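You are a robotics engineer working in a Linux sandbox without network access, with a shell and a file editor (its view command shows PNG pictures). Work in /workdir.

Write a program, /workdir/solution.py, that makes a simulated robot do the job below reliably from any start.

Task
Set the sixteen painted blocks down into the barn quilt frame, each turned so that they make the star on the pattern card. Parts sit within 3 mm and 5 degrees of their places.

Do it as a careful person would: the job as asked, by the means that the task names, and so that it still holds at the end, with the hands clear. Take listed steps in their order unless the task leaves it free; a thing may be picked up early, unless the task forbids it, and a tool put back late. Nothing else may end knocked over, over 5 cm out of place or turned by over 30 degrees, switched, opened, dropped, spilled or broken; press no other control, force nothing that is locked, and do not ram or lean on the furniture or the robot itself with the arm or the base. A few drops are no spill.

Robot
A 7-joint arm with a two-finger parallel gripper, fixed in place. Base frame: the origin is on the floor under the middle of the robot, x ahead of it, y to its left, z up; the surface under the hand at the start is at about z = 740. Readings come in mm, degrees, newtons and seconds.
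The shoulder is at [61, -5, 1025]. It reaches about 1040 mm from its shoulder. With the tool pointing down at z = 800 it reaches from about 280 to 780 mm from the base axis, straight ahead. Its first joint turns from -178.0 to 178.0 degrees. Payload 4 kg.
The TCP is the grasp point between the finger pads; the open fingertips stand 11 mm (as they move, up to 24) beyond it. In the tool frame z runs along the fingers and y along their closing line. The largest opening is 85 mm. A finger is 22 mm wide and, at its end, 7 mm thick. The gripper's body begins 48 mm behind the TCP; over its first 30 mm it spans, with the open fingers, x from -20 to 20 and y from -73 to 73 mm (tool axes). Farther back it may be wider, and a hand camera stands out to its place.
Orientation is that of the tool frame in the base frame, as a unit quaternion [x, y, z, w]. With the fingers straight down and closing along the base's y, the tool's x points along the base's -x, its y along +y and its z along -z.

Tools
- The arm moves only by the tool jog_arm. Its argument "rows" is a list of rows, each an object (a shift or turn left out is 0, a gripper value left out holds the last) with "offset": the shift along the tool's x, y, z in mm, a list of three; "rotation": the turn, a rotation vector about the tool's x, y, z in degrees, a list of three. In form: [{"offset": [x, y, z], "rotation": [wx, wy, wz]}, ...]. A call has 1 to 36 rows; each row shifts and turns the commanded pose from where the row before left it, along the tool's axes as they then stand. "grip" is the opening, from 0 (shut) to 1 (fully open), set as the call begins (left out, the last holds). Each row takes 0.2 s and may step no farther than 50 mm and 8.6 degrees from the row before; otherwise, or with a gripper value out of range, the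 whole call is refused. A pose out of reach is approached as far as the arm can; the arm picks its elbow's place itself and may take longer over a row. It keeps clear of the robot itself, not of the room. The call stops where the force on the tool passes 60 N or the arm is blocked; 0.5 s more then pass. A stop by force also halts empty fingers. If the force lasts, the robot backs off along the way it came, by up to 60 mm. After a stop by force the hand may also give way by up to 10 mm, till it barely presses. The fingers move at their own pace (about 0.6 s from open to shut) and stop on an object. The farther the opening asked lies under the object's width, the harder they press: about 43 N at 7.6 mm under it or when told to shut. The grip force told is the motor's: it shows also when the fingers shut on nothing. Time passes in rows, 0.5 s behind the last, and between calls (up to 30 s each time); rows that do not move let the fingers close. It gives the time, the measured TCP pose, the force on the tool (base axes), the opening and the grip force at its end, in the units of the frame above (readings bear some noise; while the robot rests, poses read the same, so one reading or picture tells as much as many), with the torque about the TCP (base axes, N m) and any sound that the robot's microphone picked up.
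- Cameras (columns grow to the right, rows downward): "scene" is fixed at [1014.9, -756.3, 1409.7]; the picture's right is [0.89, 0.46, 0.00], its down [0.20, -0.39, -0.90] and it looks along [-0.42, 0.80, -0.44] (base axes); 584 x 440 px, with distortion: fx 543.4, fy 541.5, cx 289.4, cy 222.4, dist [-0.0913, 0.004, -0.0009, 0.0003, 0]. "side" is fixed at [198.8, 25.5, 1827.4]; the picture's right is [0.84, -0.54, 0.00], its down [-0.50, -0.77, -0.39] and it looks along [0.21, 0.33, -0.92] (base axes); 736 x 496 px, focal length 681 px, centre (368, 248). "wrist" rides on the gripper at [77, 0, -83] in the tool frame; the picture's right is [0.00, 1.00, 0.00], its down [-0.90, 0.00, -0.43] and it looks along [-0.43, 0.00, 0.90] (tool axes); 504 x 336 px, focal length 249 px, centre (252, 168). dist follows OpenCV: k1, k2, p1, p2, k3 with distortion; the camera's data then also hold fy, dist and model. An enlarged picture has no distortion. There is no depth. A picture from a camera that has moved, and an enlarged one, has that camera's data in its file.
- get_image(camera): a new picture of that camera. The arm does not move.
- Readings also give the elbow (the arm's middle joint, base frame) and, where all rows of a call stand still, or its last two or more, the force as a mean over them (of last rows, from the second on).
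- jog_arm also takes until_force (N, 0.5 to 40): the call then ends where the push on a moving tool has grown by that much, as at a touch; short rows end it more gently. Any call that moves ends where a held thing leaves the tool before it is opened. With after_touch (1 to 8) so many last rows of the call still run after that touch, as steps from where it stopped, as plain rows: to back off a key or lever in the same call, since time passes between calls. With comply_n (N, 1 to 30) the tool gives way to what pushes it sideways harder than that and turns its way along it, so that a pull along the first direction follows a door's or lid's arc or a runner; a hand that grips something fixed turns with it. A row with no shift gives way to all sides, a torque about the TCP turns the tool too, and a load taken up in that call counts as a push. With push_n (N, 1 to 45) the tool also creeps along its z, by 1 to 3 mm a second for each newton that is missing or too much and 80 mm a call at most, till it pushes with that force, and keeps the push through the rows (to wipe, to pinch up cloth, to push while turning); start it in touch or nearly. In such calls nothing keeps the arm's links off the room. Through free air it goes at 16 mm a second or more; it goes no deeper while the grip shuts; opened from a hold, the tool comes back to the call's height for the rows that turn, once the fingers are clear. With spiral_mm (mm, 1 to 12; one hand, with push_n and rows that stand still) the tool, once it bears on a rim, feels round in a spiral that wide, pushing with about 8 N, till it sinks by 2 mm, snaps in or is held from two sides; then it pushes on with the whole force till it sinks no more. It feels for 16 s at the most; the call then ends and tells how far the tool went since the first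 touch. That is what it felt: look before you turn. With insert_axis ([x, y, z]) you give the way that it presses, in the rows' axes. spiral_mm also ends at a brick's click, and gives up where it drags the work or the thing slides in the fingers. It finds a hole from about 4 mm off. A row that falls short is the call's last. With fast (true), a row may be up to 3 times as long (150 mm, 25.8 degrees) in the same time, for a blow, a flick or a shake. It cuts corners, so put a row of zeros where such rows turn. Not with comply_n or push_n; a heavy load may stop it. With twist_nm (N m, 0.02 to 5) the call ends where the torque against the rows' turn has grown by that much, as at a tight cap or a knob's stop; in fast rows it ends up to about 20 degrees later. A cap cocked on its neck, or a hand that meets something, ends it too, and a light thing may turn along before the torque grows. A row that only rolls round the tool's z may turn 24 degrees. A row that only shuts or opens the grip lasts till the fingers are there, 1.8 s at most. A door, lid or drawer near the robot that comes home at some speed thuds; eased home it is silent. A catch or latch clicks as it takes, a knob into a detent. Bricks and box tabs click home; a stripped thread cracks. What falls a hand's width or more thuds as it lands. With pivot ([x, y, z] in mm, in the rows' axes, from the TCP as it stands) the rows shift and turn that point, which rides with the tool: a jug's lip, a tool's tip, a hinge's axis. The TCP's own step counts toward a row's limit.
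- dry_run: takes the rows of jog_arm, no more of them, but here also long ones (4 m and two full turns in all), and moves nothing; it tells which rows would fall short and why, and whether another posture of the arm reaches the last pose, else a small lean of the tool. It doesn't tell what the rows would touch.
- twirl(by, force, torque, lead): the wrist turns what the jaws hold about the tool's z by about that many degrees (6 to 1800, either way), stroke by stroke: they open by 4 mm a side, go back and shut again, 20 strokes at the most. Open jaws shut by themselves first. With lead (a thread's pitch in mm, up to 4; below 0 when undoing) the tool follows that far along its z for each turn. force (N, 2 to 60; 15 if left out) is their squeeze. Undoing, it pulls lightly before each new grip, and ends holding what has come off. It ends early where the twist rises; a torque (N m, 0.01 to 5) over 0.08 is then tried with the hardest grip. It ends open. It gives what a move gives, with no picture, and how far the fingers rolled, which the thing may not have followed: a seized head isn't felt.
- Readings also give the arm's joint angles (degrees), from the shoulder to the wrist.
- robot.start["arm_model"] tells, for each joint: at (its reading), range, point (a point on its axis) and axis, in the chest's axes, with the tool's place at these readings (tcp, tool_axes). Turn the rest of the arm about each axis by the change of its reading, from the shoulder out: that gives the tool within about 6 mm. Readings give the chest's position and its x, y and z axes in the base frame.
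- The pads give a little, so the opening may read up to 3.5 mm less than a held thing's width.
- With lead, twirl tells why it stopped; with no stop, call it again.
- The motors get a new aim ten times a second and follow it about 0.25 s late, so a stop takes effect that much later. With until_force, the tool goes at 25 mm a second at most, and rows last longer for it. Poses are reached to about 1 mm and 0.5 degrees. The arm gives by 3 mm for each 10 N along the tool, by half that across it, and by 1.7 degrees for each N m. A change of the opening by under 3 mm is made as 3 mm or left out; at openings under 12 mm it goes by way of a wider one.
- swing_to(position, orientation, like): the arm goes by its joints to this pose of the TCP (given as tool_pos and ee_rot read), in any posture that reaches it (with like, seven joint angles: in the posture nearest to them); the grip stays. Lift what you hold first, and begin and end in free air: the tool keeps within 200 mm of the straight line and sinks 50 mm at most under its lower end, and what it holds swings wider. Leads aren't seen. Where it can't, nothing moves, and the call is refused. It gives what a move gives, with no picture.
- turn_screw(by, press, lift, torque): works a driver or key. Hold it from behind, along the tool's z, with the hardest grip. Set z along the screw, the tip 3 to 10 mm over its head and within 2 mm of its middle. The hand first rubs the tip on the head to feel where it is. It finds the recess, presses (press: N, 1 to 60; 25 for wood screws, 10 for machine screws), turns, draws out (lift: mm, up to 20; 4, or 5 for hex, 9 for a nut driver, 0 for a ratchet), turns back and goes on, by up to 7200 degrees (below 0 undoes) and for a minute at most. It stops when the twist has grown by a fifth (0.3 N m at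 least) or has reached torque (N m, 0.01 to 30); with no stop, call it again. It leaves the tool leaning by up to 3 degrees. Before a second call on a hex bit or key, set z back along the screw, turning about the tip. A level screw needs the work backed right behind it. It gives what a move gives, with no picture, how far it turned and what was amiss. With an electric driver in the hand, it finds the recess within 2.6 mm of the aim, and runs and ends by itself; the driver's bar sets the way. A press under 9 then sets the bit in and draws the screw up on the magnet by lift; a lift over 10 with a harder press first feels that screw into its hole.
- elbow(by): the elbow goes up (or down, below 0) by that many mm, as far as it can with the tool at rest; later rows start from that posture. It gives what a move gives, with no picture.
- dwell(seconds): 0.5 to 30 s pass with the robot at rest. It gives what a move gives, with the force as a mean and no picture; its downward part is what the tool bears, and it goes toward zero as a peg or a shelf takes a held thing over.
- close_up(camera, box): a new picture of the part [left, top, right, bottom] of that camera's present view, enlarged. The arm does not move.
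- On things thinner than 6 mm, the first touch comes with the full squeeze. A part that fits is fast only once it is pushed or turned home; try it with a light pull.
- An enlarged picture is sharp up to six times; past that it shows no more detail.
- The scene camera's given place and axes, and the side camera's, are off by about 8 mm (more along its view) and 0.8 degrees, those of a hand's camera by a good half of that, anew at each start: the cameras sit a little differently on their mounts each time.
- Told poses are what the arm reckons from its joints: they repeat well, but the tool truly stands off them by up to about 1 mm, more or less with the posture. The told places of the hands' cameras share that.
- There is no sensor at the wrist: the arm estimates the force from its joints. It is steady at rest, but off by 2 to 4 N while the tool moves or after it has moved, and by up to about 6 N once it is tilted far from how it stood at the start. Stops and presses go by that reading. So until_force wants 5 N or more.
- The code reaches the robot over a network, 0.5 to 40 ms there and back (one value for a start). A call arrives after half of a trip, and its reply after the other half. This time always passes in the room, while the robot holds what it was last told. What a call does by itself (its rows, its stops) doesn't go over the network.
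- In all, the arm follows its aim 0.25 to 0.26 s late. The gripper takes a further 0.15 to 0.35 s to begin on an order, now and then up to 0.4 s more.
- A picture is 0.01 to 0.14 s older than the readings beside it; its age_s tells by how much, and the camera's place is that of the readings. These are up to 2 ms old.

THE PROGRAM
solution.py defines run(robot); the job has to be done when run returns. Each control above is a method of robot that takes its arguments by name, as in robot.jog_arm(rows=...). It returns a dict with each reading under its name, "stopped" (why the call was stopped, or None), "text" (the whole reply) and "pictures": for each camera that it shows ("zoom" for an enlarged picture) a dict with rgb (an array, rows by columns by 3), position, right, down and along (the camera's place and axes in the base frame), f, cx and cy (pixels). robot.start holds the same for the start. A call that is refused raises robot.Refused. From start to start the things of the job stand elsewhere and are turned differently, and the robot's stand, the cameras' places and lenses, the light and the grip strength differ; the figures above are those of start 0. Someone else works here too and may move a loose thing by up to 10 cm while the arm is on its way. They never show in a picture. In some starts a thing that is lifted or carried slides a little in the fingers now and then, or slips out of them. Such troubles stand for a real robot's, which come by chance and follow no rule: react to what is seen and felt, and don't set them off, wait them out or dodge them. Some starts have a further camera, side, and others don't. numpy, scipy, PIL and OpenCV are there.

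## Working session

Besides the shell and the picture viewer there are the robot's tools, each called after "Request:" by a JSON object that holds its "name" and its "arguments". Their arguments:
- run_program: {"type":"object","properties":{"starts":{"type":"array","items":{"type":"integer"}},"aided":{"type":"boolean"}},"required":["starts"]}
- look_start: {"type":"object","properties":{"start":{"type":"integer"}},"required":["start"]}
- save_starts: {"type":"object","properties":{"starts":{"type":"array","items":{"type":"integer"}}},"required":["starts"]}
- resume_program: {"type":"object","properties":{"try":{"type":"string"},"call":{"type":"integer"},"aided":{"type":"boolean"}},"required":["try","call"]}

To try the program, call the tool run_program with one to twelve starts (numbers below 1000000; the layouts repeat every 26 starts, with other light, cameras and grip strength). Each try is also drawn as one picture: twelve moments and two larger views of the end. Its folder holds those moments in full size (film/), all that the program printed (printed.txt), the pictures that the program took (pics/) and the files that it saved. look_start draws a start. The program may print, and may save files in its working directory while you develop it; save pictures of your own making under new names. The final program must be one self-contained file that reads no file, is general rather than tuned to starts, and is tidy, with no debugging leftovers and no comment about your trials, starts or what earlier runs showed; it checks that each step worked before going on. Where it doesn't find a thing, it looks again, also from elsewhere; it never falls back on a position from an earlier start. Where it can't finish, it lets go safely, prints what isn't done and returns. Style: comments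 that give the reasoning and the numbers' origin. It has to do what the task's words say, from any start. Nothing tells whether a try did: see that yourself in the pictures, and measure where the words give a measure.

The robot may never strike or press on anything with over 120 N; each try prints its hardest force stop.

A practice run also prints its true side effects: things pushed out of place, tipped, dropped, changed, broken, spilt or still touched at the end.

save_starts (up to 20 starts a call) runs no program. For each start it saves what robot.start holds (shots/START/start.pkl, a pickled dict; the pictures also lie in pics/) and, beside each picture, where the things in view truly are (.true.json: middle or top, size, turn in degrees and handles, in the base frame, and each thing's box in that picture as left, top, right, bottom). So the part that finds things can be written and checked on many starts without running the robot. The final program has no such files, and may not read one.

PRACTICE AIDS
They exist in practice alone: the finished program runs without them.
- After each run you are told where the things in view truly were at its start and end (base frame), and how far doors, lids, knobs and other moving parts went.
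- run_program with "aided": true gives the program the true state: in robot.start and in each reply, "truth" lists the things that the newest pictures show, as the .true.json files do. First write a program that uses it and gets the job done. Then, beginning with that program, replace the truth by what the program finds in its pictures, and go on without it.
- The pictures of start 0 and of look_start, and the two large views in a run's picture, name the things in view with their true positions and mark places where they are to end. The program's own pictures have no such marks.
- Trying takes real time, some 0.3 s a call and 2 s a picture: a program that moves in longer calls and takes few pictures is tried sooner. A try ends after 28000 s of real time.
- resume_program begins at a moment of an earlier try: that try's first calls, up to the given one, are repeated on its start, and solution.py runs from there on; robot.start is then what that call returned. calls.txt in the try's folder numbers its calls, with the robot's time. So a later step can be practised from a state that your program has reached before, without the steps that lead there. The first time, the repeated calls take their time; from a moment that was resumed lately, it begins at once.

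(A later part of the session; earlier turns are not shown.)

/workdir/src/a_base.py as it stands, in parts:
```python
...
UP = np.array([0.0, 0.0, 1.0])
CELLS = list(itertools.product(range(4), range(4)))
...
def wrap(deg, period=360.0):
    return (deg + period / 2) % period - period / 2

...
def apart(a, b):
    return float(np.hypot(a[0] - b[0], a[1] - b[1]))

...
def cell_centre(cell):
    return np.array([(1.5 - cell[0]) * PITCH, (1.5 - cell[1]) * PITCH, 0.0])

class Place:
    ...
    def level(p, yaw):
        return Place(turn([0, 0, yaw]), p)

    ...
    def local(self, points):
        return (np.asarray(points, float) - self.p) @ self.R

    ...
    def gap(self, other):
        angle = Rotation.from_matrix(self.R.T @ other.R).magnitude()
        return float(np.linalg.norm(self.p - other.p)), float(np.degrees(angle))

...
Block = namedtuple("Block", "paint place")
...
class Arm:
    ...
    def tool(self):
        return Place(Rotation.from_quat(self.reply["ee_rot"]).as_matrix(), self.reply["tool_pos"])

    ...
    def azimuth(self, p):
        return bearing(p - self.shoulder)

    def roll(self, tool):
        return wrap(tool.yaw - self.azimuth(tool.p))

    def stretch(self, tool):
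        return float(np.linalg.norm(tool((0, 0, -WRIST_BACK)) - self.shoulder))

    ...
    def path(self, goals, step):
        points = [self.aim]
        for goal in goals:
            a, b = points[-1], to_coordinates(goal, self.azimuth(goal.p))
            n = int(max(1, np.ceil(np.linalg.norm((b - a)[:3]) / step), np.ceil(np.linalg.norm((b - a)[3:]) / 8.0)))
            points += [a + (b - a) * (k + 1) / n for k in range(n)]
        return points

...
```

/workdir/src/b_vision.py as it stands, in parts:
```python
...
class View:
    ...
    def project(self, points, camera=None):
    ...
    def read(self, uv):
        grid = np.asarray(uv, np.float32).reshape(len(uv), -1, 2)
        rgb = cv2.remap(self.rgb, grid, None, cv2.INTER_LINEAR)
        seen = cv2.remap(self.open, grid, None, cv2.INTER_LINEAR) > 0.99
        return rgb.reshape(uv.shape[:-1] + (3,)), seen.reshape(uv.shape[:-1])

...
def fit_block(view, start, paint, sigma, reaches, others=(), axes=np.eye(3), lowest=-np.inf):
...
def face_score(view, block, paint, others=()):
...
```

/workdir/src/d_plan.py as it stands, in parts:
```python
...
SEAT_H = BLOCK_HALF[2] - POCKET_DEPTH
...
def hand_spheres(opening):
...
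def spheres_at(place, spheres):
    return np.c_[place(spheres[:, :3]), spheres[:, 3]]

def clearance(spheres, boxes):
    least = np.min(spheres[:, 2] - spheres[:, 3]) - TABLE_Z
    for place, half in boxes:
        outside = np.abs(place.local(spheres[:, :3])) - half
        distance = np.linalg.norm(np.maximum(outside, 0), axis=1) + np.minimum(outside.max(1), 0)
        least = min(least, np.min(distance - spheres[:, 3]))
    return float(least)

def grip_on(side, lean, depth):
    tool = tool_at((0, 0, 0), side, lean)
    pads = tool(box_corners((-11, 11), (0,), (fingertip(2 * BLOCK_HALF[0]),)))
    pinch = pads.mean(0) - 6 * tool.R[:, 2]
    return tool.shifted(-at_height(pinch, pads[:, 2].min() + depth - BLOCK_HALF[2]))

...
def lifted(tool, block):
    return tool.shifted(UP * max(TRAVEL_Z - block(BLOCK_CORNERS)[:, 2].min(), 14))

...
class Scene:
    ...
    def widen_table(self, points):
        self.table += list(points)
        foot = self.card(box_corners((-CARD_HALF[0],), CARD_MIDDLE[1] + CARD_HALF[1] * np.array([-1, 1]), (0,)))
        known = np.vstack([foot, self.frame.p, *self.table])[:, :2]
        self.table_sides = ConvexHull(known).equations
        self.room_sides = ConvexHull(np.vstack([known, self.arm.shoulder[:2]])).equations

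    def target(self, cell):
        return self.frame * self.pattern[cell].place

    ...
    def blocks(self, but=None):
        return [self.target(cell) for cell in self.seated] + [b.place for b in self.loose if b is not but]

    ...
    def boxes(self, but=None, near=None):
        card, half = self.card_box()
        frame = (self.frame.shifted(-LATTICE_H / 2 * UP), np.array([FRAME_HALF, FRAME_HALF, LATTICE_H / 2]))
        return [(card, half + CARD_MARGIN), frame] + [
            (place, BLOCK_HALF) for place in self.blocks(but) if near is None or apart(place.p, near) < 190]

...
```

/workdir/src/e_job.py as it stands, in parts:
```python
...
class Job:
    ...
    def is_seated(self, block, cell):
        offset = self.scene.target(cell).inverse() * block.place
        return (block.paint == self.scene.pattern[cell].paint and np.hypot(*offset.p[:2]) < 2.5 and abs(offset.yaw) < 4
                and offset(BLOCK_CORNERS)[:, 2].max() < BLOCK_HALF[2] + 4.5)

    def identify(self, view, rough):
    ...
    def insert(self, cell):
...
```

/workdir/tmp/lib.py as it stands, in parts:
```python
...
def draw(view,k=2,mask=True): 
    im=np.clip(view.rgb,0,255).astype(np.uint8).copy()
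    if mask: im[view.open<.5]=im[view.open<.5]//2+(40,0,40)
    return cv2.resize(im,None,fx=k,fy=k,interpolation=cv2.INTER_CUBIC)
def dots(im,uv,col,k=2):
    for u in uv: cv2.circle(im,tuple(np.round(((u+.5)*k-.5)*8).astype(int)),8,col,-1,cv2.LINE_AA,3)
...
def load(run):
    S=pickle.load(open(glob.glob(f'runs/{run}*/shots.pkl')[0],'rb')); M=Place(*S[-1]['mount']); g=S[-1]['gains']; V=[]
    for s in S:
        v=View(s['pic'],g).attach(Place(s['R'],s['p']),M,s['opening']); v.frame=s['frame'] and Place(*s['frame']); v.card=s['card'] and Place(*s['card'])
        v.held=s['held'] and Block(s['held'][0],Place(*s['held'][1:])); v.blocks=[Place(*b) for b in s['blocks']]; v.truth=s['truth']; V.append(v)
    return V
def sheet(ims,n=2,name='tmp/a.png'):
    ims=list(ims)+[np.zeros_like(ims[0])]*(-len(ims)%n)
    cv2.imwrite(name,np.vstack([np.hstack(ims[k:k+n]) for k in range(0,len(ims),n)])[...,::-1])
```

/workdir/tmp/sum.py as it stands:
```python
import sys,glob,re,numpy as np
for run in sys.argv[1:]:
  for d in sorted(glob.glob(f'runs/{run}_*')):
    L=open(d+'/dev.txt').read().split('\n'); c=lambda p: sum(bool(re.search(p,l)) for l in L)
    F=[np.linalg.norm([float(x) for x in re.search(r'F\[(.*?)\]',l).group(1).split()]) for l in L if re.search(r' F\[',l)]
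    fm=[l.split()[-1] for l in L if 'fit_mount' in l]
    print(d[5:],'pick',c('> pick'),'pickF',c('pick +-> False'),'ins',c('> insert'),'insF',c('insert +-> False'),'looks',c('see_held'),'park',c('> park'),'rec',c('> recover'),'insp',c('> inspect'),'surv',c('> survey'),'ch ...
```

Request:
{"name": "run_program", "arguments": {"starts": [0,8,14,5]}}

```text
start 0: the program ran to its end; ended at 508 s after 306 calls; force stops 0; side effects: none; picture: runs/009_start0/film.png
truly, at the start (base frame, mm): barn quilt frame middle [502.0, 377.0, 750.0], turned -48.0 degrees; quilt block middle [569.0, 155.0, 751.0], turned 149.0 degrees; quilt block middle [716.0, 267.0, 751.0], turned 57.0 degrees; quilt block middle [262.0, 407.0, 751.0], turned -143.0 degrees; quilt block middle [470.0, 140.0, 751.0], turned -27.0 degrees; quilt block middle [237.0, 694.0, 751.0], turned -148.0 degrees; quilt block middle [298.0, 313.0, 751.0], turned 54.0 degrees; quilt block middle [652.0, 18.0, 751.0], turned -13.0 degrees; quilt block middle [382.0, 812.0, 751.0], turned 24.0 degrees; quilt block middle [807.0, 313.0, 751.0], turned -165.0 degrees; quilt block middle [597.0, 72.0, 751.0], turned -158.0 degrees; quilt block middle [844.0, 225.0, 751.0], turned -77.0 degrees; quilt block middle [157.0, 497.0, 751.0], turned -176.0 degrees; quilt block middle [276.0, 506.0, 751.0], turned -19.0 degrees; quilt block middle [175.0, 615.0, 751.0], turned 146.0 degrees; quilt block middle [332.0, 632.0, 751.0], turned 38.0 degrees
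truly, at the end (base frame, mm): barn quilt frame middle [502.0, 377.0, 750.0], turned -48.0 degrees; quilt block middle [504.0, 419.0, 765.0], turned 132.0 degrees; quilt block middle [545.0, 375.0, 765.0], turned 42.0 degrees; quilt block middle [460.0, 380.0, 765.0], turned -138.0 degrees; quilt block middle [500.0, 335.0, 765.0], turned -48.0 degrees; quilt block middle [465.0, 465.0, 765.0], turned -49.0 degrees; quilt block middle [415.0, 340.0, 765.0], turned 42.0 degrees; quilt block middle [455.0, 295.0, 765.0], turned -49.0 degrees; quilt block middle [549.0, 459.0, 765.0], turned 132.0 degrees; quilt block middle [539.0, 290.0, 765.0], turned 132.0 degrees; quilt block middle [420.0, 425.0, 765.0], turned -138.0 degrees; quilt block middle [585.0, 330.0, 765.0], turned 42.0 degrees; quilt block middle [589.0, 415.0, 765.0], turned -138.0 degrees; quilt block middle [630.0, 370.0, 765.0], turned -48.0 degrees; quilt block middle [375.0, 385.0, 765.0], turned 132.0 degrees; quilt block middle [510.0, 505.0, 765.0], turned 41.0 degrees
seated 16 loose 0 t 507.9 shots 70

start 8: the program ran to its end; ended at 1134 s after 534 calls; force stops 0; side effects: none; picture: runs/009_start8/film.png
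truly, at the start (base frame, mm): barn quilt frame middle [496.0, 391.0, 750.0], turned -43.0 degrees; quilt block middle [491.0, 129.0, 751.0], turned -159.0 degrees; quilt block middle [617.0, 62.0, 751.0], turned 176.0 degrees; quilt block middle [288.0, 475.0, 751.0], turned -62.0 degrees; quilt block middle [654.0, -19.0, 751.0], turned 112.0 degrees; quilt block middle [197.0, 586.0, 751.0], turned 52.0 degrees; quilt block middle [208.0, 429.0, 751.0], turned 90.0 degrees; quilt block middle [781.0, 89.0, 751.0], turned -135.0 degrees; quilt block middle [509.0, 813.0, 751.0], turned 95.0 degrees; quilt block middle [639.0, 174.0, 751.0], turned -71.0 degrees; quilt block middle [846.0, 197.0, 751.0], turned 13.0 degrees; quilt block middle [681.0, 277.0, 751.0], turned -168.0 degrees; quilt block middle [412.0, 580.0, 751.0], turned 105.0 degrees; quilt block middle [469.0, 724.0, 751.0], turned 127.0 degrees; quilt block middle [294.0, 316.0, 751.0], turned -138.0 degrees; quilt block middle [324.0, 634.0, 751.0], turned 170.0 degrees
truly, at the end (base frame, mm): barn quilt frame middle [496.0, 391.0, 750.0], turned -43.0 degrees; quilt block middle [453.0, 390.0, 765.0], turned -133.0 degrees; quilt block middle [495.0, 434.0, 765.0], turned 137.0 degrees; quilt block middle [497.0, 348.0, 765.0], turned -43.0 degrees; quilt block middle [539.0, 392.0, 765.0], turned 47.0 degrees; quilt block middle [535.0, 477.0, 765.0], turned 137.0 degrees; quilt block middle [413.0, 346.0, 765.0], turned 47.0 degrees; quilt block middle [582.0, 350.0, 765.0], turned 47.0 degrees; quilt block middle [509.0, 813.0, 751.0], turned 95.0 degrees; quilt block middle [451.0, 474.0, 765.0], turned -43.0 degrees; quilt block middle [455.0, 305.0, 765.0], turned -43.0 degrees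; quilt block middle [409.0, 431.0, 765.0], turned -133.0 degrees; quilt block middle [540.0, 306.0, 765.0], turned 137.0 degrees; quilt block middle [623.0, 394.0, 765.0], turned -43.0 degrees; quilt block middle [499.0, 263.0, 765.0], turned -133.0 degrees; quilt block middle [368.0, 387.0, 765.0], turned 136.0 degrees
Not done: blocks could not be found or set
seated 14 loose 2 t 1134.2 shots 182

start 14: the program ran to its end; ended at 1317 s after 556 calls; force stops 0; side effects: none; picture: runs/009_start14/film.png
truly, at the start (base frame, mm): barn quilt frame middle [571.0, 272.0, 750.0], turned -47.0 degrees; quilt block middle [861.0, 44.0, 751.0], turned 179.0 degrees; quilt block middle [710.0, 0.0, 751.0], turned -27.0 degrees; quilt block middle [249.0, 291.0, 751.0], turned -52.0 degrees; quilt block middle [701.0, -102.0, 751.0], turned -22.0 degrees; quilt block middle [395.0, 172.0, 751.0], turned 157.0 degrees; quilt block middle [257.0, 556.0, 751.0], turned -111.0 degrees; quilt block middle [512.0, 46.0, 751.0], turned -113.0 degrees; quilt block middle [509.0, 601.0, 751.0], turned -20.0 degrees; quilt block middle [638.0, -50.0, 751.0], turned -42.0 degrees; quilt block middle [957.0, 192.0, 751.0], turned -36.0 degrees; quilt block middle [705.0, 118.0, 751.0], turned -129.0 degrees; quilt block middle [373.0, 453.0, 751.0], turned -104.0 degrees; quilt block middle [465.0, 503.0, 751.0], turned -101.0 degrees; quilt block middle [216.0, 468.0, 751.0], turned -141.0 degrees; quilt block middle [310.0, 625.0, 751.0], turned 137.0 degrees
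truly, at the end (base frame, mm): barn quilt frame middle [571.0, 272.0, 750.0], turned -47.0 degrees; quilt block middle [529.0, 274.0, 765.0], turned -137.0 degrees; quilt block middle [614.0, 271.0, 765.0], turned 43.0 degrees; quilt block middle [570.0, 230.0, 765.0], turned -46.0 degrees; quilt block middle [657.0, 1.0, 763.0], turned -134.0 degrees; quilt block middle [617.0, 355.0, 765.0], turned 133.0 degrees; quilt block middle [525.0, 189.0, 765.0], turned -47.0 degrees; quilt block middle [532.0, 358.0, 765.0], turned -47.0 degrees; quilt block middle [611.0, 185.0, 765.0], turned 133.0 degrees; quilt block middle [485.0, 233.0, 765.0], turned 43.0 degrees; quilt block middle [957.0, 192.0, 751.0], turned -36.0 degrees; quilt block middle [658.0, 312.0, 765.0], turned -137.0 degrees; quilt block middle [488.0, 318.0, 765.0], turned -137.0 degrees; quilt block middle [567.0, 145.0, 765.0], turned -137.0 degrees; quilt block middle [699.0, 267.0, 765.0], turned -47.0 degrees; quilt block middle [576.0, 399.0, 765.0], turned 43.0 degrees
Not done: blocks could not be found or set
seated 12 loose 3 t 1317.3 shots 182

start 5: the program ran to its end; ended at 1175 s after 581 calls; force stops 0; side effects: none; picture: runs/009_start5/film.png
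truly, at the start (base frame, mm): barn quilt frame middle [467.0, 151.0, 750.0], turned 8.0 degrees; quilt block middle [630.0, -82.0, 751.0], turned 139.0 degrees; quilt block middle [504.0, -84.0, 751.0], turned 101.0 degrees; quilt block middle [289.0, 368.0, 751.0], turned -31.0 degrees; quilt block middle [355.0, -59.0, 751.0], turned -134.0 degrees; quilt block middle [412.0, 481.0, 751.0], turned -95.0 degrees; quilt block middle [342.0, 545.0, 751.0], turned -166.0 degrees; quilt block middle [309.0, -244.0, 751.0], turned 77.0 degrees; quilt block middle [374.0, 379.0, 751.0], turned -58.0 degrees; quilt block middle [711.0, -185.0, 751.0], turned -81.0 degrees; quilt block middle [264.0, -93.0, 751.0], turned -98.0 degrees; quilt block middle [502.0, -212.0, 751.0], turned 13.0 degrees; quilt block middle [522.0, 401.0, 751.0], turned -16.0 degrees; quilt block middle [704.0, 428.0, 751.0], turned -134.0 degrees; quilt block middle [594.0, 395.0, 751.0], turned -97.0 degrees; quilt block middle [494.0, 506.0, 751.0], turned -45.0 degrees
truly, at the end (base frame, mm): barn quilt frame middle [467.0, 151.0, 750.0], turned 8.0 degrees; quilt block middle [434.0, 176.0, 765.0], turned -172.0 degrees; quilt block middle [492.0, 184.0, 765.0], turned 98.0 degrees; quilt block middle [441.0, 117.0, 765.0], turned -82.0 degrees; quilt block middle [500.0, 125.0, 765.0], turned 8.0 degrees; quilt block middle [373.0, 169.0, 765.0], turned 8.0 degrees; quilt block middle [450.0, 57.0, 765.0], turned 98.0 degrees; quilt block middle [509.0, 65.0, 765.0], turned 8.0 degrees; quilt block middle [484.0, 244.0, 765.0], turned -82.0 degrees; quilt block middle [425.0, 236.0, 765.0], turned -172.0 degrees; quilt block middle [561.0, 133.0, 765.0], turned -172.0 degrees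; quilt block middle [382.0, 109.0, 765.0], turned -82.0 degrees; quilt block middle [552.0, 193.0, 765.0], turned 98.0 degrees; quilt block middle [390.0, 49.0, 765.0], turned -172.0 degrees; quilt block middle [569.0, 74.0, 765.0], turned -82.0 degrees; quilt block middle [544.0, 252.0, 765.0], turned 8.0 degrees
Not done: blocks could not be found or set
seated 16 loose 2 t 1174.7 shots 210
```

```bash
cd /workdir; python tmp/sum.py 009; for s in 8 14 5; do echo == $s; grep "^>\|-> False  $\|route\|left the" runs/009_start$s/dev.txt | cut -c1-150 | awk '{k=$1 $2} k!=p{n=0} {n++; p=k} n<3' | tail -n +30 | head -24; done
```

```text
009_start0 pick 19 pickF 1 ins 17 insF 1 looks 18 park 1 rec 1 insp 3 surv 1 chk 2 follow 0 left 1 mvF 4 via 0 noroute 0 swing 1 Fmax 11 cal ['0.14'] seated 16 loose 0 t 507.9 shots 70
009_start14 pick 36 pickF 18 ins 18 insF 3 looks 23 park 2 rec 2 insp 42 surv 1 chk 15 follow 0 left 1 mvF 13 via 0 noroute 0 swing 1 Fmax 12 cal ['0.34'] Not done: blocks could not be found or set
seated 12 loose 3 t 1317.3 shots 182
009_start5 pick 19 pickF 2 ins 16 insF 0 looks 17 park 1 rec 1 insp 53 surv 1 chk 48 follow 0 left 0 mvF 2 via 4 noroute 0 swing 3 Fmax 12 cal ['0.15'] Not done: blocks could not be found or set
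seated 16 loose 2 t 1174.7 shots 210
009_start8 pick 22 pickF 5 ins 15 insF 0 looks 17 park 2 rec 0 insp 43 surv 3 chk 32 follow 0 left 0 mvF 4 via 0 noroute 0 swing 9 Fmax 13 cal ['0.2'] Not done: blocks could not be found or set
seated 14 loose 2 t 1134.2 shots 182
== 8
> insert [[0, 0]]
> pick [red:P([845.5 195.8 747.9] y-165.8 t2.6), G(c7.7 P([ 5.  -0.  22.8] y180.0 t18.0) o62 d1)]
> insert [[3, 2]]
> pick [green:P([469.5 723.9 751. ] y-52.8 t0.0), G(c13.3 P([-0.  -8.  17.6] y90.0 t30.0) o62 d0)]
> park []
> pick [green:P([375.7 550.6 751. ] y-28.1 t0.0), G(c1.3 P([ 0.   0.  22.1] y180.0 t0.0) o62 d1)]
> insert [[0, 3]]
> check_frame []
> inspect [[581.3 350.8 764.4]]
> inspect [[411.7 346.  764.4]]
> pick [red:P([579.6 347.7 760.8] y-134.4 t13.7), G(c7.2 P([ 1.7 -0.  22.9] y180.0 t6.0) o50 d1)]
> inspect [[579.6 347.7 760.8]]
> check_frame []
> inspect [[455.4 304.7 764.4]]
> check_frame []
> inspect [[581.8 350.7 764.4]]
> inspect [[412.2 346.1 764.4]]
> check_frame []
> inspect [[455.2 305.1 764.4]]
> pick [red:P([452.6 300.7 770.5] y138.8 t38.7), G(c7.1 P([ 0.   1.7 22.9] y-90.0 t6.0) o50 d1)]
> inspect [[452.6 300.7 770.5]]
> check_frame []
> survey [[view, view, view]]
> check_frame []
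== 14
> inspect [[636.   40.7 801. ]]
> pick [blue:P([713.8  -0.4 751. ] y154.6 t0.0), G(c0.0 P([ 0.   0.  22.1] y180.0 t0.0) o62 d1)]
> insert [[1, 2]]
> pick [red:P([705.1 118.7 751. ] y50.9 t0.0), G(c0.1 P([ 0.   0.  22.1] y0.0 t0.0) o62 d1)]
> insert [[0, 2]]
> pick [green:P([309.9 625.6 751. ] y-42.7 t0.0), G(c7.8 P([ 5.  -0.  22.8] y180.0 t18.0) o62 d1)]
> insert [[0, 0]]
> inspect [[575.9 398.9 765.5]]
> pick [green:P([576.  397.3 771. ] y-135.8 t5.3), G(c3.2 P([ 0.   0.  22.1] y90.0 t0.0) o56 d1)]
> pick [red:P([510.1 602.2 751. ] y160.5 t0.0), G(c6.3 P([ 0.   3.3 23.2] y90.0 t12.0) o62 d1)]
> insert [[2, 3]]
  insert  -> False  
> park []
> inspect [[610.9 185.2 765.5]]
> pick [red:P([673.7  90.4 750.7] y-81.6 t3.3), G(c0.0 P([ 0.   0.  22.1] y90.0 t0.0) o62 d1)]
> insert [[2, 3]]
  insert  -> False  
> park []
> inspect [[610.6 184.9 765.5]]
> pick [red:P([673.2  90.5 750.8] y-81.4 t3.3), G(c0.0 P([ 0.   0.  22.1] y90.0 t0.0) o62 d1)]
> insert [[2, 3]]
> pick [blue:P([862.2  43.7 751. ] y-1.3 t0.0), G(c5.4 P([-5.   0.  22.8] y0.0 t18.0) o62 d1)]
> insert [[2, 1]]
> inspect [[529.1 272.8 765.5]]
== 5
> pick [red:P([341.9 545.1 751. ] y14.3 t0.0), G(c5.3 P([-0.  -5.  22.8] y90.0 t18.0) o62 d1)]
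> insert [[2, 3]]
> pick [green:P([593.9 393.8 751. ] y82.9 t0.0), G(c0.1 P([ 0.   0.  22.1] y-90.0 t0.0) o62 d1)]
> insert [[0, 3]]
> pick [green:P([495.  505.1 751. ] y135.3 t0.0), G(c6.6 P([ 0.   5.  22.8] y-90.0 t18.0) o62 d1)]
> insert [[0, 0]]
> pick [red:P([263.1 -92.5 751. ] y82.6 t0.0), G(c2.9 P([-0.  -3.3 23.2] y-90.0 t12.0) o62 d1)]
> insert [[0, 2]]
> pick [red:P([ 711.2 -186.4  751. ] y99.2 t0.0), G(c14.4 P([ 1.7  0.  22.9] y0.0 t6.0) o61 d1)]
  route [P([646.8 -88.8 848.8] y4.3 t3.2), P([ 709.7 -177.5  843.5] y99.2 t6.0)] cpu0.0
> insert [[2, 0]]
  route [P([ 669.  -188.8  851.2] y98.6 t6.0), P([426.6 234.4 824.4] y7.3 t6.1)] cpu0.2
> pick [green:P([703.9 426.4 751. ] y45.6 t0.0), G(c11.0 P([-6.5  0.  17.6] y0.0 t24.0) o62 d0)]
> park []
> pick [green:P([567.7 390.  751. ] y37.5 t0.0), G(c0.0 P([ 0.   0.  22.1] y0.0 t0.0) o62 d1)]
> insert [[3, 3]]
> check_frame []
> inspect [[381.6 107.5 765. ]]
> check_frame []
> inspect [[381.9 107.7 765. ]]
> check_frame []
> inspect [[381.6 107.7 765. ]]
> check_frame []
> inspect [[381.6 107.7 765. ]]/workdir/tmp/sum.py:7: SyntaxWarning: invalid escape sequence '\['
  print(d[5:],'pick',c('> pick'),'pickF',c('pick +-> False'),'ins',c('> insert'),'insF',c('insert +-> False'),'looks',c('see_held'),'park',c('> park'),'rec',c('> recover'),'insp',c('> inspect'),'surv',c('> survey'),'chk',c('> check_frame'),'follow',c('> follow'),'left',c('left the tool'),'mvF',c('move.*-> False'),'via',c('route \['),'noroute',c('route None'),'swing',c('swing')-8,'Fmax %.0f'%max(F),'cal',fm,open(d+'/printed.txt').read().strip()[-120:])
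```

```bash
cd /workdir && sed -i "s/c('route \\\\\[')/c(r'route \\\\[')/" tmp/sum.py && cat >> tmp/lib.py <<'E'
PAT=dict(zip(CELLS,[('green',180),('red',270),('red',0),('green',90),('red',90),('blue',270),('blue',180),('red',180),('red',0),('blue',0),('blue',90),('red',270),('green',270),('red',180),('red',90),('green',0)]))
class FakeRobot:
    start=pickle.load(open('shots/0/start.pkl','rb'))
def job_for(v):
    j=Job(FakeRobot()); sc=j.scene; sc.frame=v.frame; sc.card=v.card
    for c,(p,y) in PAT.items(): sc.pattern[c]=Block(p,Place.level(cell_centre(c)+SEAT_H*UP,y))
    for b in v.blocks:
        cs=[c for c in CELLS if max(sc.target(c).gap(b))<.01]
        if cs: sc.seated.add(cs[0])
        else: sc.loose.append(Block('red',b))
    return j
E
cat > tmp/t10.py <<'E'
import sys; sys.path.insert(0,'tmp')
exec(open('tmp/lib.py').read())
ims=[]
for run,ks in (('009_start5',(-1,-2,-3)),('009_start8',(-1,-2,-3,-4)),('009_start14',(-1,-2,-3,-4,-5,-6))):
    V=load(run)
    for k in ks:
        v=V[k]
        if v.tool.p[2]<940 or v.tool.p[2]>960: continue
        j=job_for(v); sc=j.scene; im=draw(v,3); o=[]
        for c in sorted(sc.seated):
            t=sc.target(c); p=sc.pattern[c].paint; others=[b for b in sc.blocks() if 40<apart(b.p,t.p)<200]
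            f=fit_block(v,t,p,(6,6,.1,.1,.1,8),(5,3,1.5),others); b=j.identify(v,Block(p,t))
            ok=b and j.is_seated(b,c)
            o.append('%.2f/%.2f%s'%(f.share,face_score(v,f.place,p,others),'' if ok else '!' if b else '?'))
            if f.matches: dots(im,f.matches[1],(0,255,255) if ok else (255,0,255),3)
        print(run,k,' '.join(o)); ims.append(im[100:900,350:1150]); break
sheet(ims,3)
E
python tmp/t10.py
```

```text
009_start5 -2 0.79/1.00 0.82/1.00 0.60/1.00 0.72/0.00? 0.58/1.00! 0.75/1.00 0.66/1.00! 0.64/1.00 0.68/1.00! 0.71/1.00 0.65/1.00 0.75/1.00 0.72/1.00 0.73/1.00 0.57/1.00! 0.73/1.00
009_start8 -3 0.77/1.00 0.81/1.00 0.75/0.00? 0.59/1.00! 0.74/1.00 0.71/1.00 0.60/1.00! 0.61/1.00 0.66/1.00 0.59/1.00 0.71/1.00 0.66/1.00 0.62/1.00! 0.57/1.00! 0.64/1.00
009_start14 -3 0.69/1.00 0.69/1.00 0.62/1.00! 0.65/0.00? 0.53/1.00! 0.69/1.00 0.51/1.00! 0.54/1.00! 0.56/1.00! 0.61/1.00 0.58/1.00 0.65/1.00 0.53/1.00 0.56/1.00
```

View /workdir/tmp/a.png

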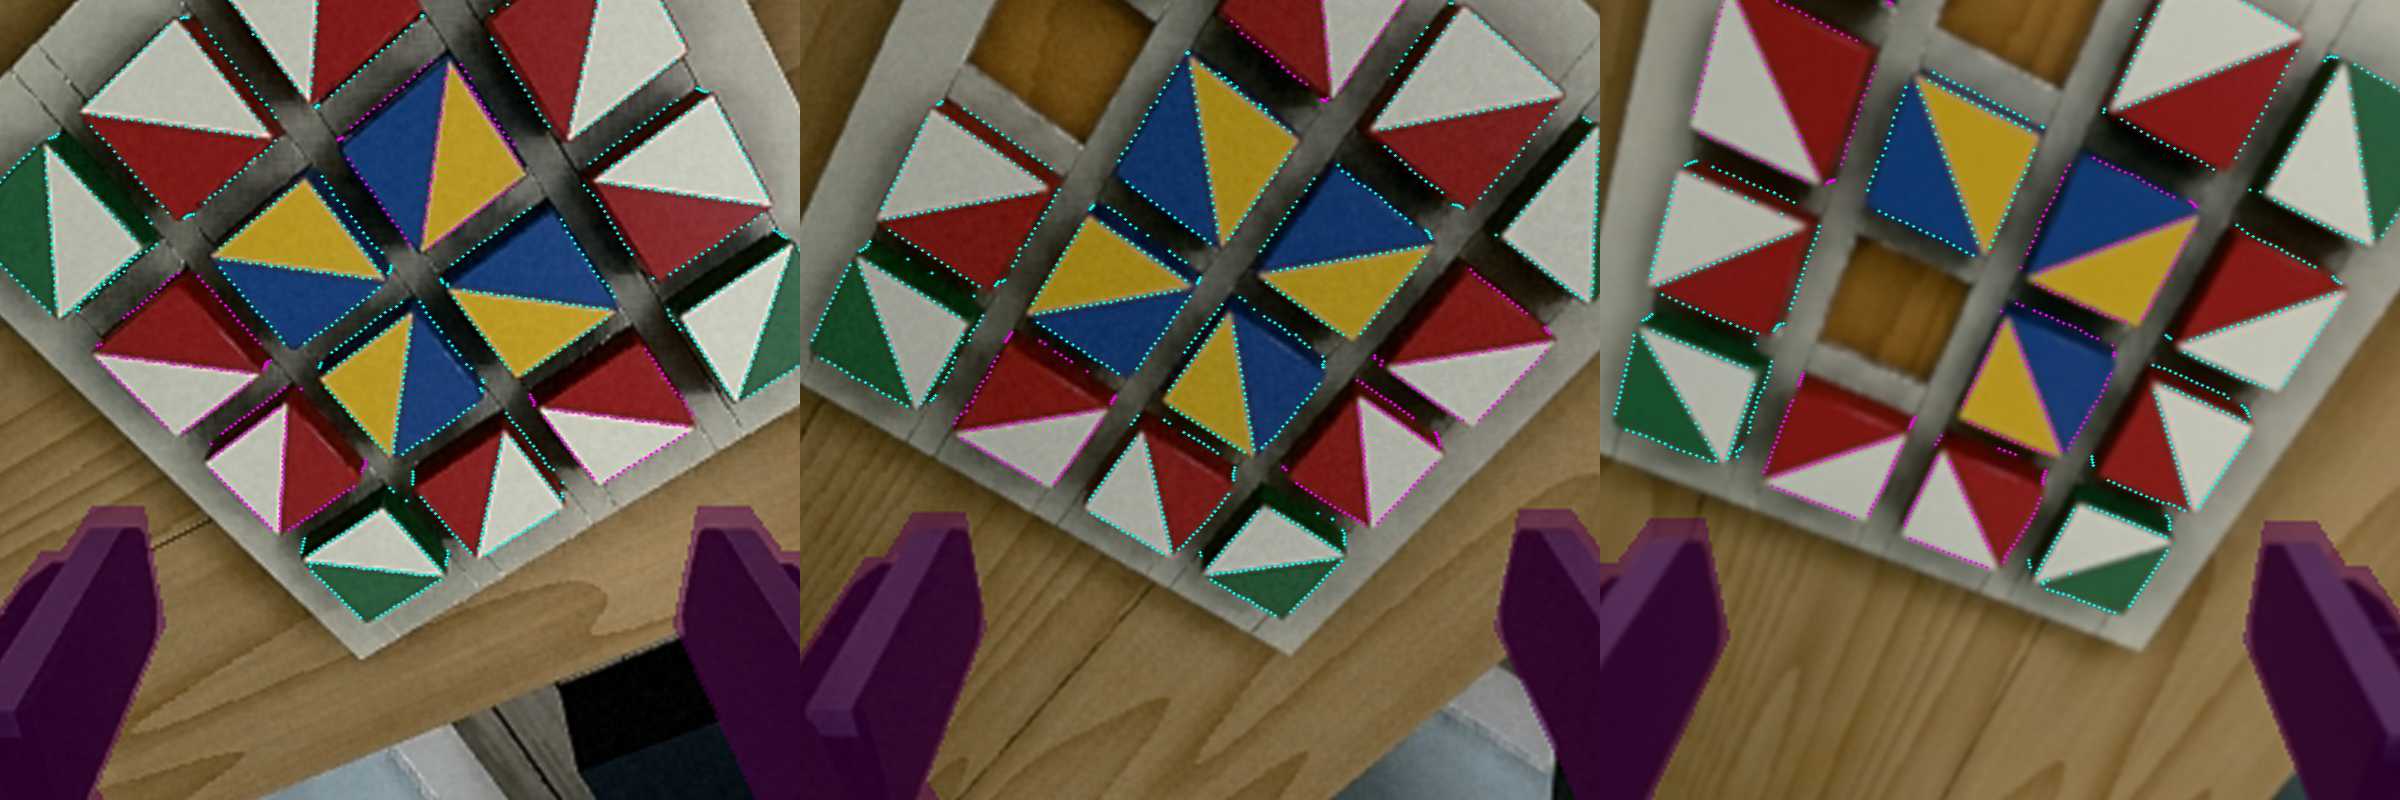

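```bash
cd /workdir && f=runs/009_start14/dev.txt; grep "fit_mount\|find_card" $f | cut -c1-220; grep -n "recover\|left the" $f | cut -c1-200; n=$(grep -n "> recover" $f | head -1 | cut -d: -f1); sed -n "$((n-8)),$((n+8))p" $f | cut -c1-220;  n=$(grep -n "> recover" $f | tail -1 | cut -d: -f1); echo; sed -n "$((n-8)),$((n+8))p" $f | cut -c1-220
cat > tmp/t11.py <<'E'
import sys; sys.path.insert(0,'tmp')
exec(open('tmp/lib.py').read())
for run,p,yaw in (('009_start8',(509,813,751),95),('009_start14',(957,192,751),-36)):
    V=load(run); j=job_for(V[-1]); sc=j.scene; sc.loose=[]; sc.widen_table([b.p for b in V[7].blocks]); b=Block('red',Place.level(p,yaw)); sc.loose=[b]
    print(run,'card local',sc.card.local(p),[x.p for x in V[7].blocks if apart(x.p,p)<20])
    az=j.arm.azimuth(b.place.p); side=int(90*round((az-yaw)/90))
    for sd in (side,side+90*int(np.sign(wrap(az-yaw-side)))):
      for skew in (0,20,-20):
        o=[]
        for lean in (42,48,54,60):
            g=grip_on(sd+skew,lean,18); t=b.place*g; h=spheres_at(t,hand_spheres(70))
            o.append('%d:%d/%d c%.0f'%(lean,j.arm.stretch(t),j.arm.stretch(lifted(t,b.place)),clearance(h,sc.boxes(b))))
        print(round(wrap(yaw+sd+skew-az)),skew,o)
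E
python tmp/t11.py
```

```text
  fit_mount 7 [P([ 75.8   3.9 -83.1] y90.1 t25.3), P([571.5 271.8 761.5] y42.9 t0.0)] 0.34
  find_card [[view, view, view]] -> None [P([839.4 365.5 876.9] y41.9 t60.0), P([571.5 271.8 761.5] y42.9 t0.0), P([ 75.8   3.9 -83.1] y90.1 t25.3)][1. 1. 1.] 
188:> recover []
191:  recover  -> None  
302:  move [P([530.8 270.9 824.3] y-47.1 t12.1)] -> False t323 err[ 105.7 -229.6    0.2] F[-0.1 -1.  -0.2] w34.0 j[ -3  54 -19  66  19  69   6] stopped in row 6: the held thing left the tool; the comm
304:> recover []
307:  recover  -> None  
> pick [green:P([642.9  62.7 751. ] y-56.7 t0.0), G(c0.0 P([ 0.   0.  22.1] y90.0 t0.0) o62 d1)]
  move [P([642.9  62.7 843.1] y33.3 t0.0)] -> True t200 err[-0.2 -0.1 -2.1] F[-0.5  0.3 -0.4] w61.9 j[ -2  50 -17  71  14  62  18]   
  shot 27
  note_blocks [[642.9  62.7 751. ], 140] -> [green:P([643.   62.7 751. ] y-57.7 t0.0), blue:P([709.7  -0.8 751. ] y152.9 t0.0), red:P([704.8 117.3 751. ] y50.6 t0.0)]  cpu2.2
  move [P([643.   62.7 808.1] y32.3 t0.0)] -> True t203 err[0.7 0.2 0. ] F[ 1.2 -2.2  0.9] w61.9 j[ -2  52 -16  72  15  58  16]   
  move [P([643.   62.7 773.1] y32.3 t0.0)] -> True t205 err[-0.   0.1 -0.6] F[ 1.8 -1.7  0.5] w61.9 j[ -2  55 -15  74  15  54  16]   
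  grip [34.0] -> None t206 err F[ 1.8 -1.7  0.5] w34.0 j[ -2  55 -15  74  15  54  16]   
  pick  -> False  cpu2.3
> recover []
  grip [50.0] -> None t207 err F[ 1.9 -1.7  0.5] w50.0 j[ -2  55 -15  74  15  54  16]   
  move [P([643.2  63.  843.5] y32.0 t0.2)] -> True t209 err[-0.7 -0.8 -0.4] F[ 1.4 -0.6  0.2] w49.6 j[ -2  49 -16  71  14  62  17]   
  recover  -> None  
> inspect [[643.   62.7 751. ]]
  move [P([643.   62.7 920. ] y6.1 t0.0)] -> True t210 err[-0.1  1.1  0.5] F[-0.4 -2.7 -1.8] w85.3 j[  1  44 -10  66   8  71  -5]   
  shot 28
  note_blocks [[643.   62.7 751. ], 170] -> [red:P([705.2 117.8 753.3] y50.4 t6.7), green:P([580.3  16.6 751. ] y-42.0 t0.0), blue:P([709.7  -0.9 751. ] y153.2 t0.0), blue:P([ 700.4 -103.1  751. ] y157.8 t0.0)]  cpu2.7
  inspect  -> None  cpu2.8

  move [P([704.6 -92.4 808.4] y67.9 t12.0)] -> True t317 err[-0.5  0.2  0.5] F[-1.6 -0.5 -0.7] w61.9 j[-10  65 -23  46  32  78  58]   
  move [P([701.8 -99.1 774.2] y67.9 t12.0)] -> True t319 err[-0.  -0.4  0.1] F[-2.6 -1.7 -0.8] w61.9 j[-11  67 -22  49  33  74  58]   
  grip [34.0] -> None t320 err F[-2.5 -1.9 -0.6] w46.0 j[-11  67 -22  49  33  74  58]   
  move [P([701.8 -99.1 824.2] y67.9 t12.0)] -> True t321 err[ 0.4  0.2 -0.2] F[ 0.1 -1.2 -2.3] w46.0 j[-11  63 -22  47  32  79  59]   
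  pick  -> True  cpu1.7
> insert [[2, 1]]
  move [P([530.8 270.9 824.3] y-47.1 t12.1)] -> False t323 err[ 105.7 -229.6    0.2] F[-0.1 -1.  -0.2] w34.0 j[ -3  54 -19  66  19  69   6] stopped in row 6: the held thing left the tool; the commanded pose is now the me
  insert  -> False  
> recover []
  grip [50.0] -> None t324 err F[-0.3 -0.5 -0.6] w50.0 j[ -3  54 -19  66  19  69   7]   
  move [P([642.4  44.7 895.3] y23.6 t6.6)] -> True t326 err[ 0.1 -0.2 -0.6] F[0.4 0.3 0.3] w50.0 j[ -2  51 -19  59  18  79   8]   
  recover  -> None  
> inspect [[636.   40.7 801. ]]
  move [P([636.   40.7 920. ] y4.0 t0.0)] -> True t327 err[-0.5 -0.9 -0.1] F[0.3 0.  0.9] w85.3 j[ -4  43 -17  68  12  70  -8]   
  shot 43
  note_blocks [[636.   40.7 801. ], 170] -> [red:P([704.7 117.2 753.5] y50.3 t5.0), blue:P([712.8  -0.5 754. ] y154.2 t4.1)]  cpu4.7
  move [P([636.   40.7 920. ] y104.0 t0.0)] -> True t335 err[-0.  -0.4 -0.4] F[ 0.  -0.7 -1.2] w85.3 j[-15  48 -40  67  30  75  81]   
009_start8 card local [-100.79  369.44  -72.92] [array([510.01, 814.02, 751.  ])]
34 0 ['42:758/758 c-37', '48:742/740 c-44', '54:729/725 c-49', '60:720/714 c-54']
54 20 ['42:820/819 c-51', '48:811/810 c-54', '54:806/802 c-57', '60:803/797 c-61']
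14 -20 ['42:719/719 c-30', '48:698/696 c-32', '54:680/676 c-31', '60:667/661 c-31']
-56 0 ['42:827/827 c10', '48:820/818 c9', '54:815/812 c9', '60:813/808 c8']
-36 20 ['42:764/764 c10', '48:748/747 c9', '54:736/733 c9', '60:728/722 c8']
-76 -20 ['42:901/901 c10', '48:903/901 c9', '54:905/902 c9', '60:909/905 c8']
009_start14 card local [-123.15 -207.75  -38.11] []
42 0 ['42:769/769 c-7', '48:756/755 c-5', '54:746/743 c-4', '60:740/734 c-3']
62 20 ['42:837/837 c8', '48:832/831 c8', '54:830/827 c9', '60:829/825 c8']
22 -20 ['42:720/720 c-23', '48:700/699 c-21', '54:684/680 c-20', '60:672/666 c-20']
-48 0 ['42:789/789 c-61', '48:778/776 c-64', '54:770/767 c-67', '60:766/760 c-70']
-28 20 ['42:733/732 c-51', '48:715/713 c-52', '54:700/696 c-52', '60:690/684 c-54']
-68 -20 ['42:860/860 c-55', '48:858/856 c-62', '54:858/855 c-69', '60:859/854 c-76']
```

```bash
cd /workdir && cat > tmp/t12.py <<'E'
import sys; sys.path.insert(0,'tmp')
exec(open('tmp/lib.py').read())
ims=[]
out=np.array([(-150,-150,0),(-150,275,0),(150,275,0),(150,-150,0)])
def seg(im,v,P,k):
    for a,b in zip(P,np.roll(P,-1,0)):
        q=a+np.linspace(0,1,60)[:,None]*(b-a); q=q[v.camera.local(q)[:,2]>20]; 
        if len(q): dots(im,v.project(q),(255,0,255),k)
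for run,pt in (('009_start14',(957,192,751)),('009_start8',(509,813,751)),('009_start5',(711,-185,751))):
    V=load(run); C=V[-1].card
    k=min(range(len(V)),key=lambda k: apart(V[k].tool.p,pt)+(1e4 if not (0<V[k].project(pt)[0]<504 and 0<V[k].project(pt)[1]<300) else 0))
    for kk in (k,0 if run!='009_start8' else 2):
        v=V[kk]; im=draw(v,1.5,False); seg(im,v,C(out),1.5); ims.append(im)
sheet(ims,2)
a=cv2.imread('tmp/a.png'); b=[cv2.resize(cv2.imread(f)[y:y+168,x:x+200],None,fx=3,fy=3,interpolation=cv2.INTER_CUBIC) for f,x,y in (('shots/13/pics/000_scene.png',330,90),('shots/5/pics/000_scene.png',330,90),('shots/14/pics/000_scene.png',330,90))]
cv2.imwrite('tmp/a.png',np.hstack([a,np.vstack(b)]))
E
python tmp/t12.py
```

```text
(no output)
```

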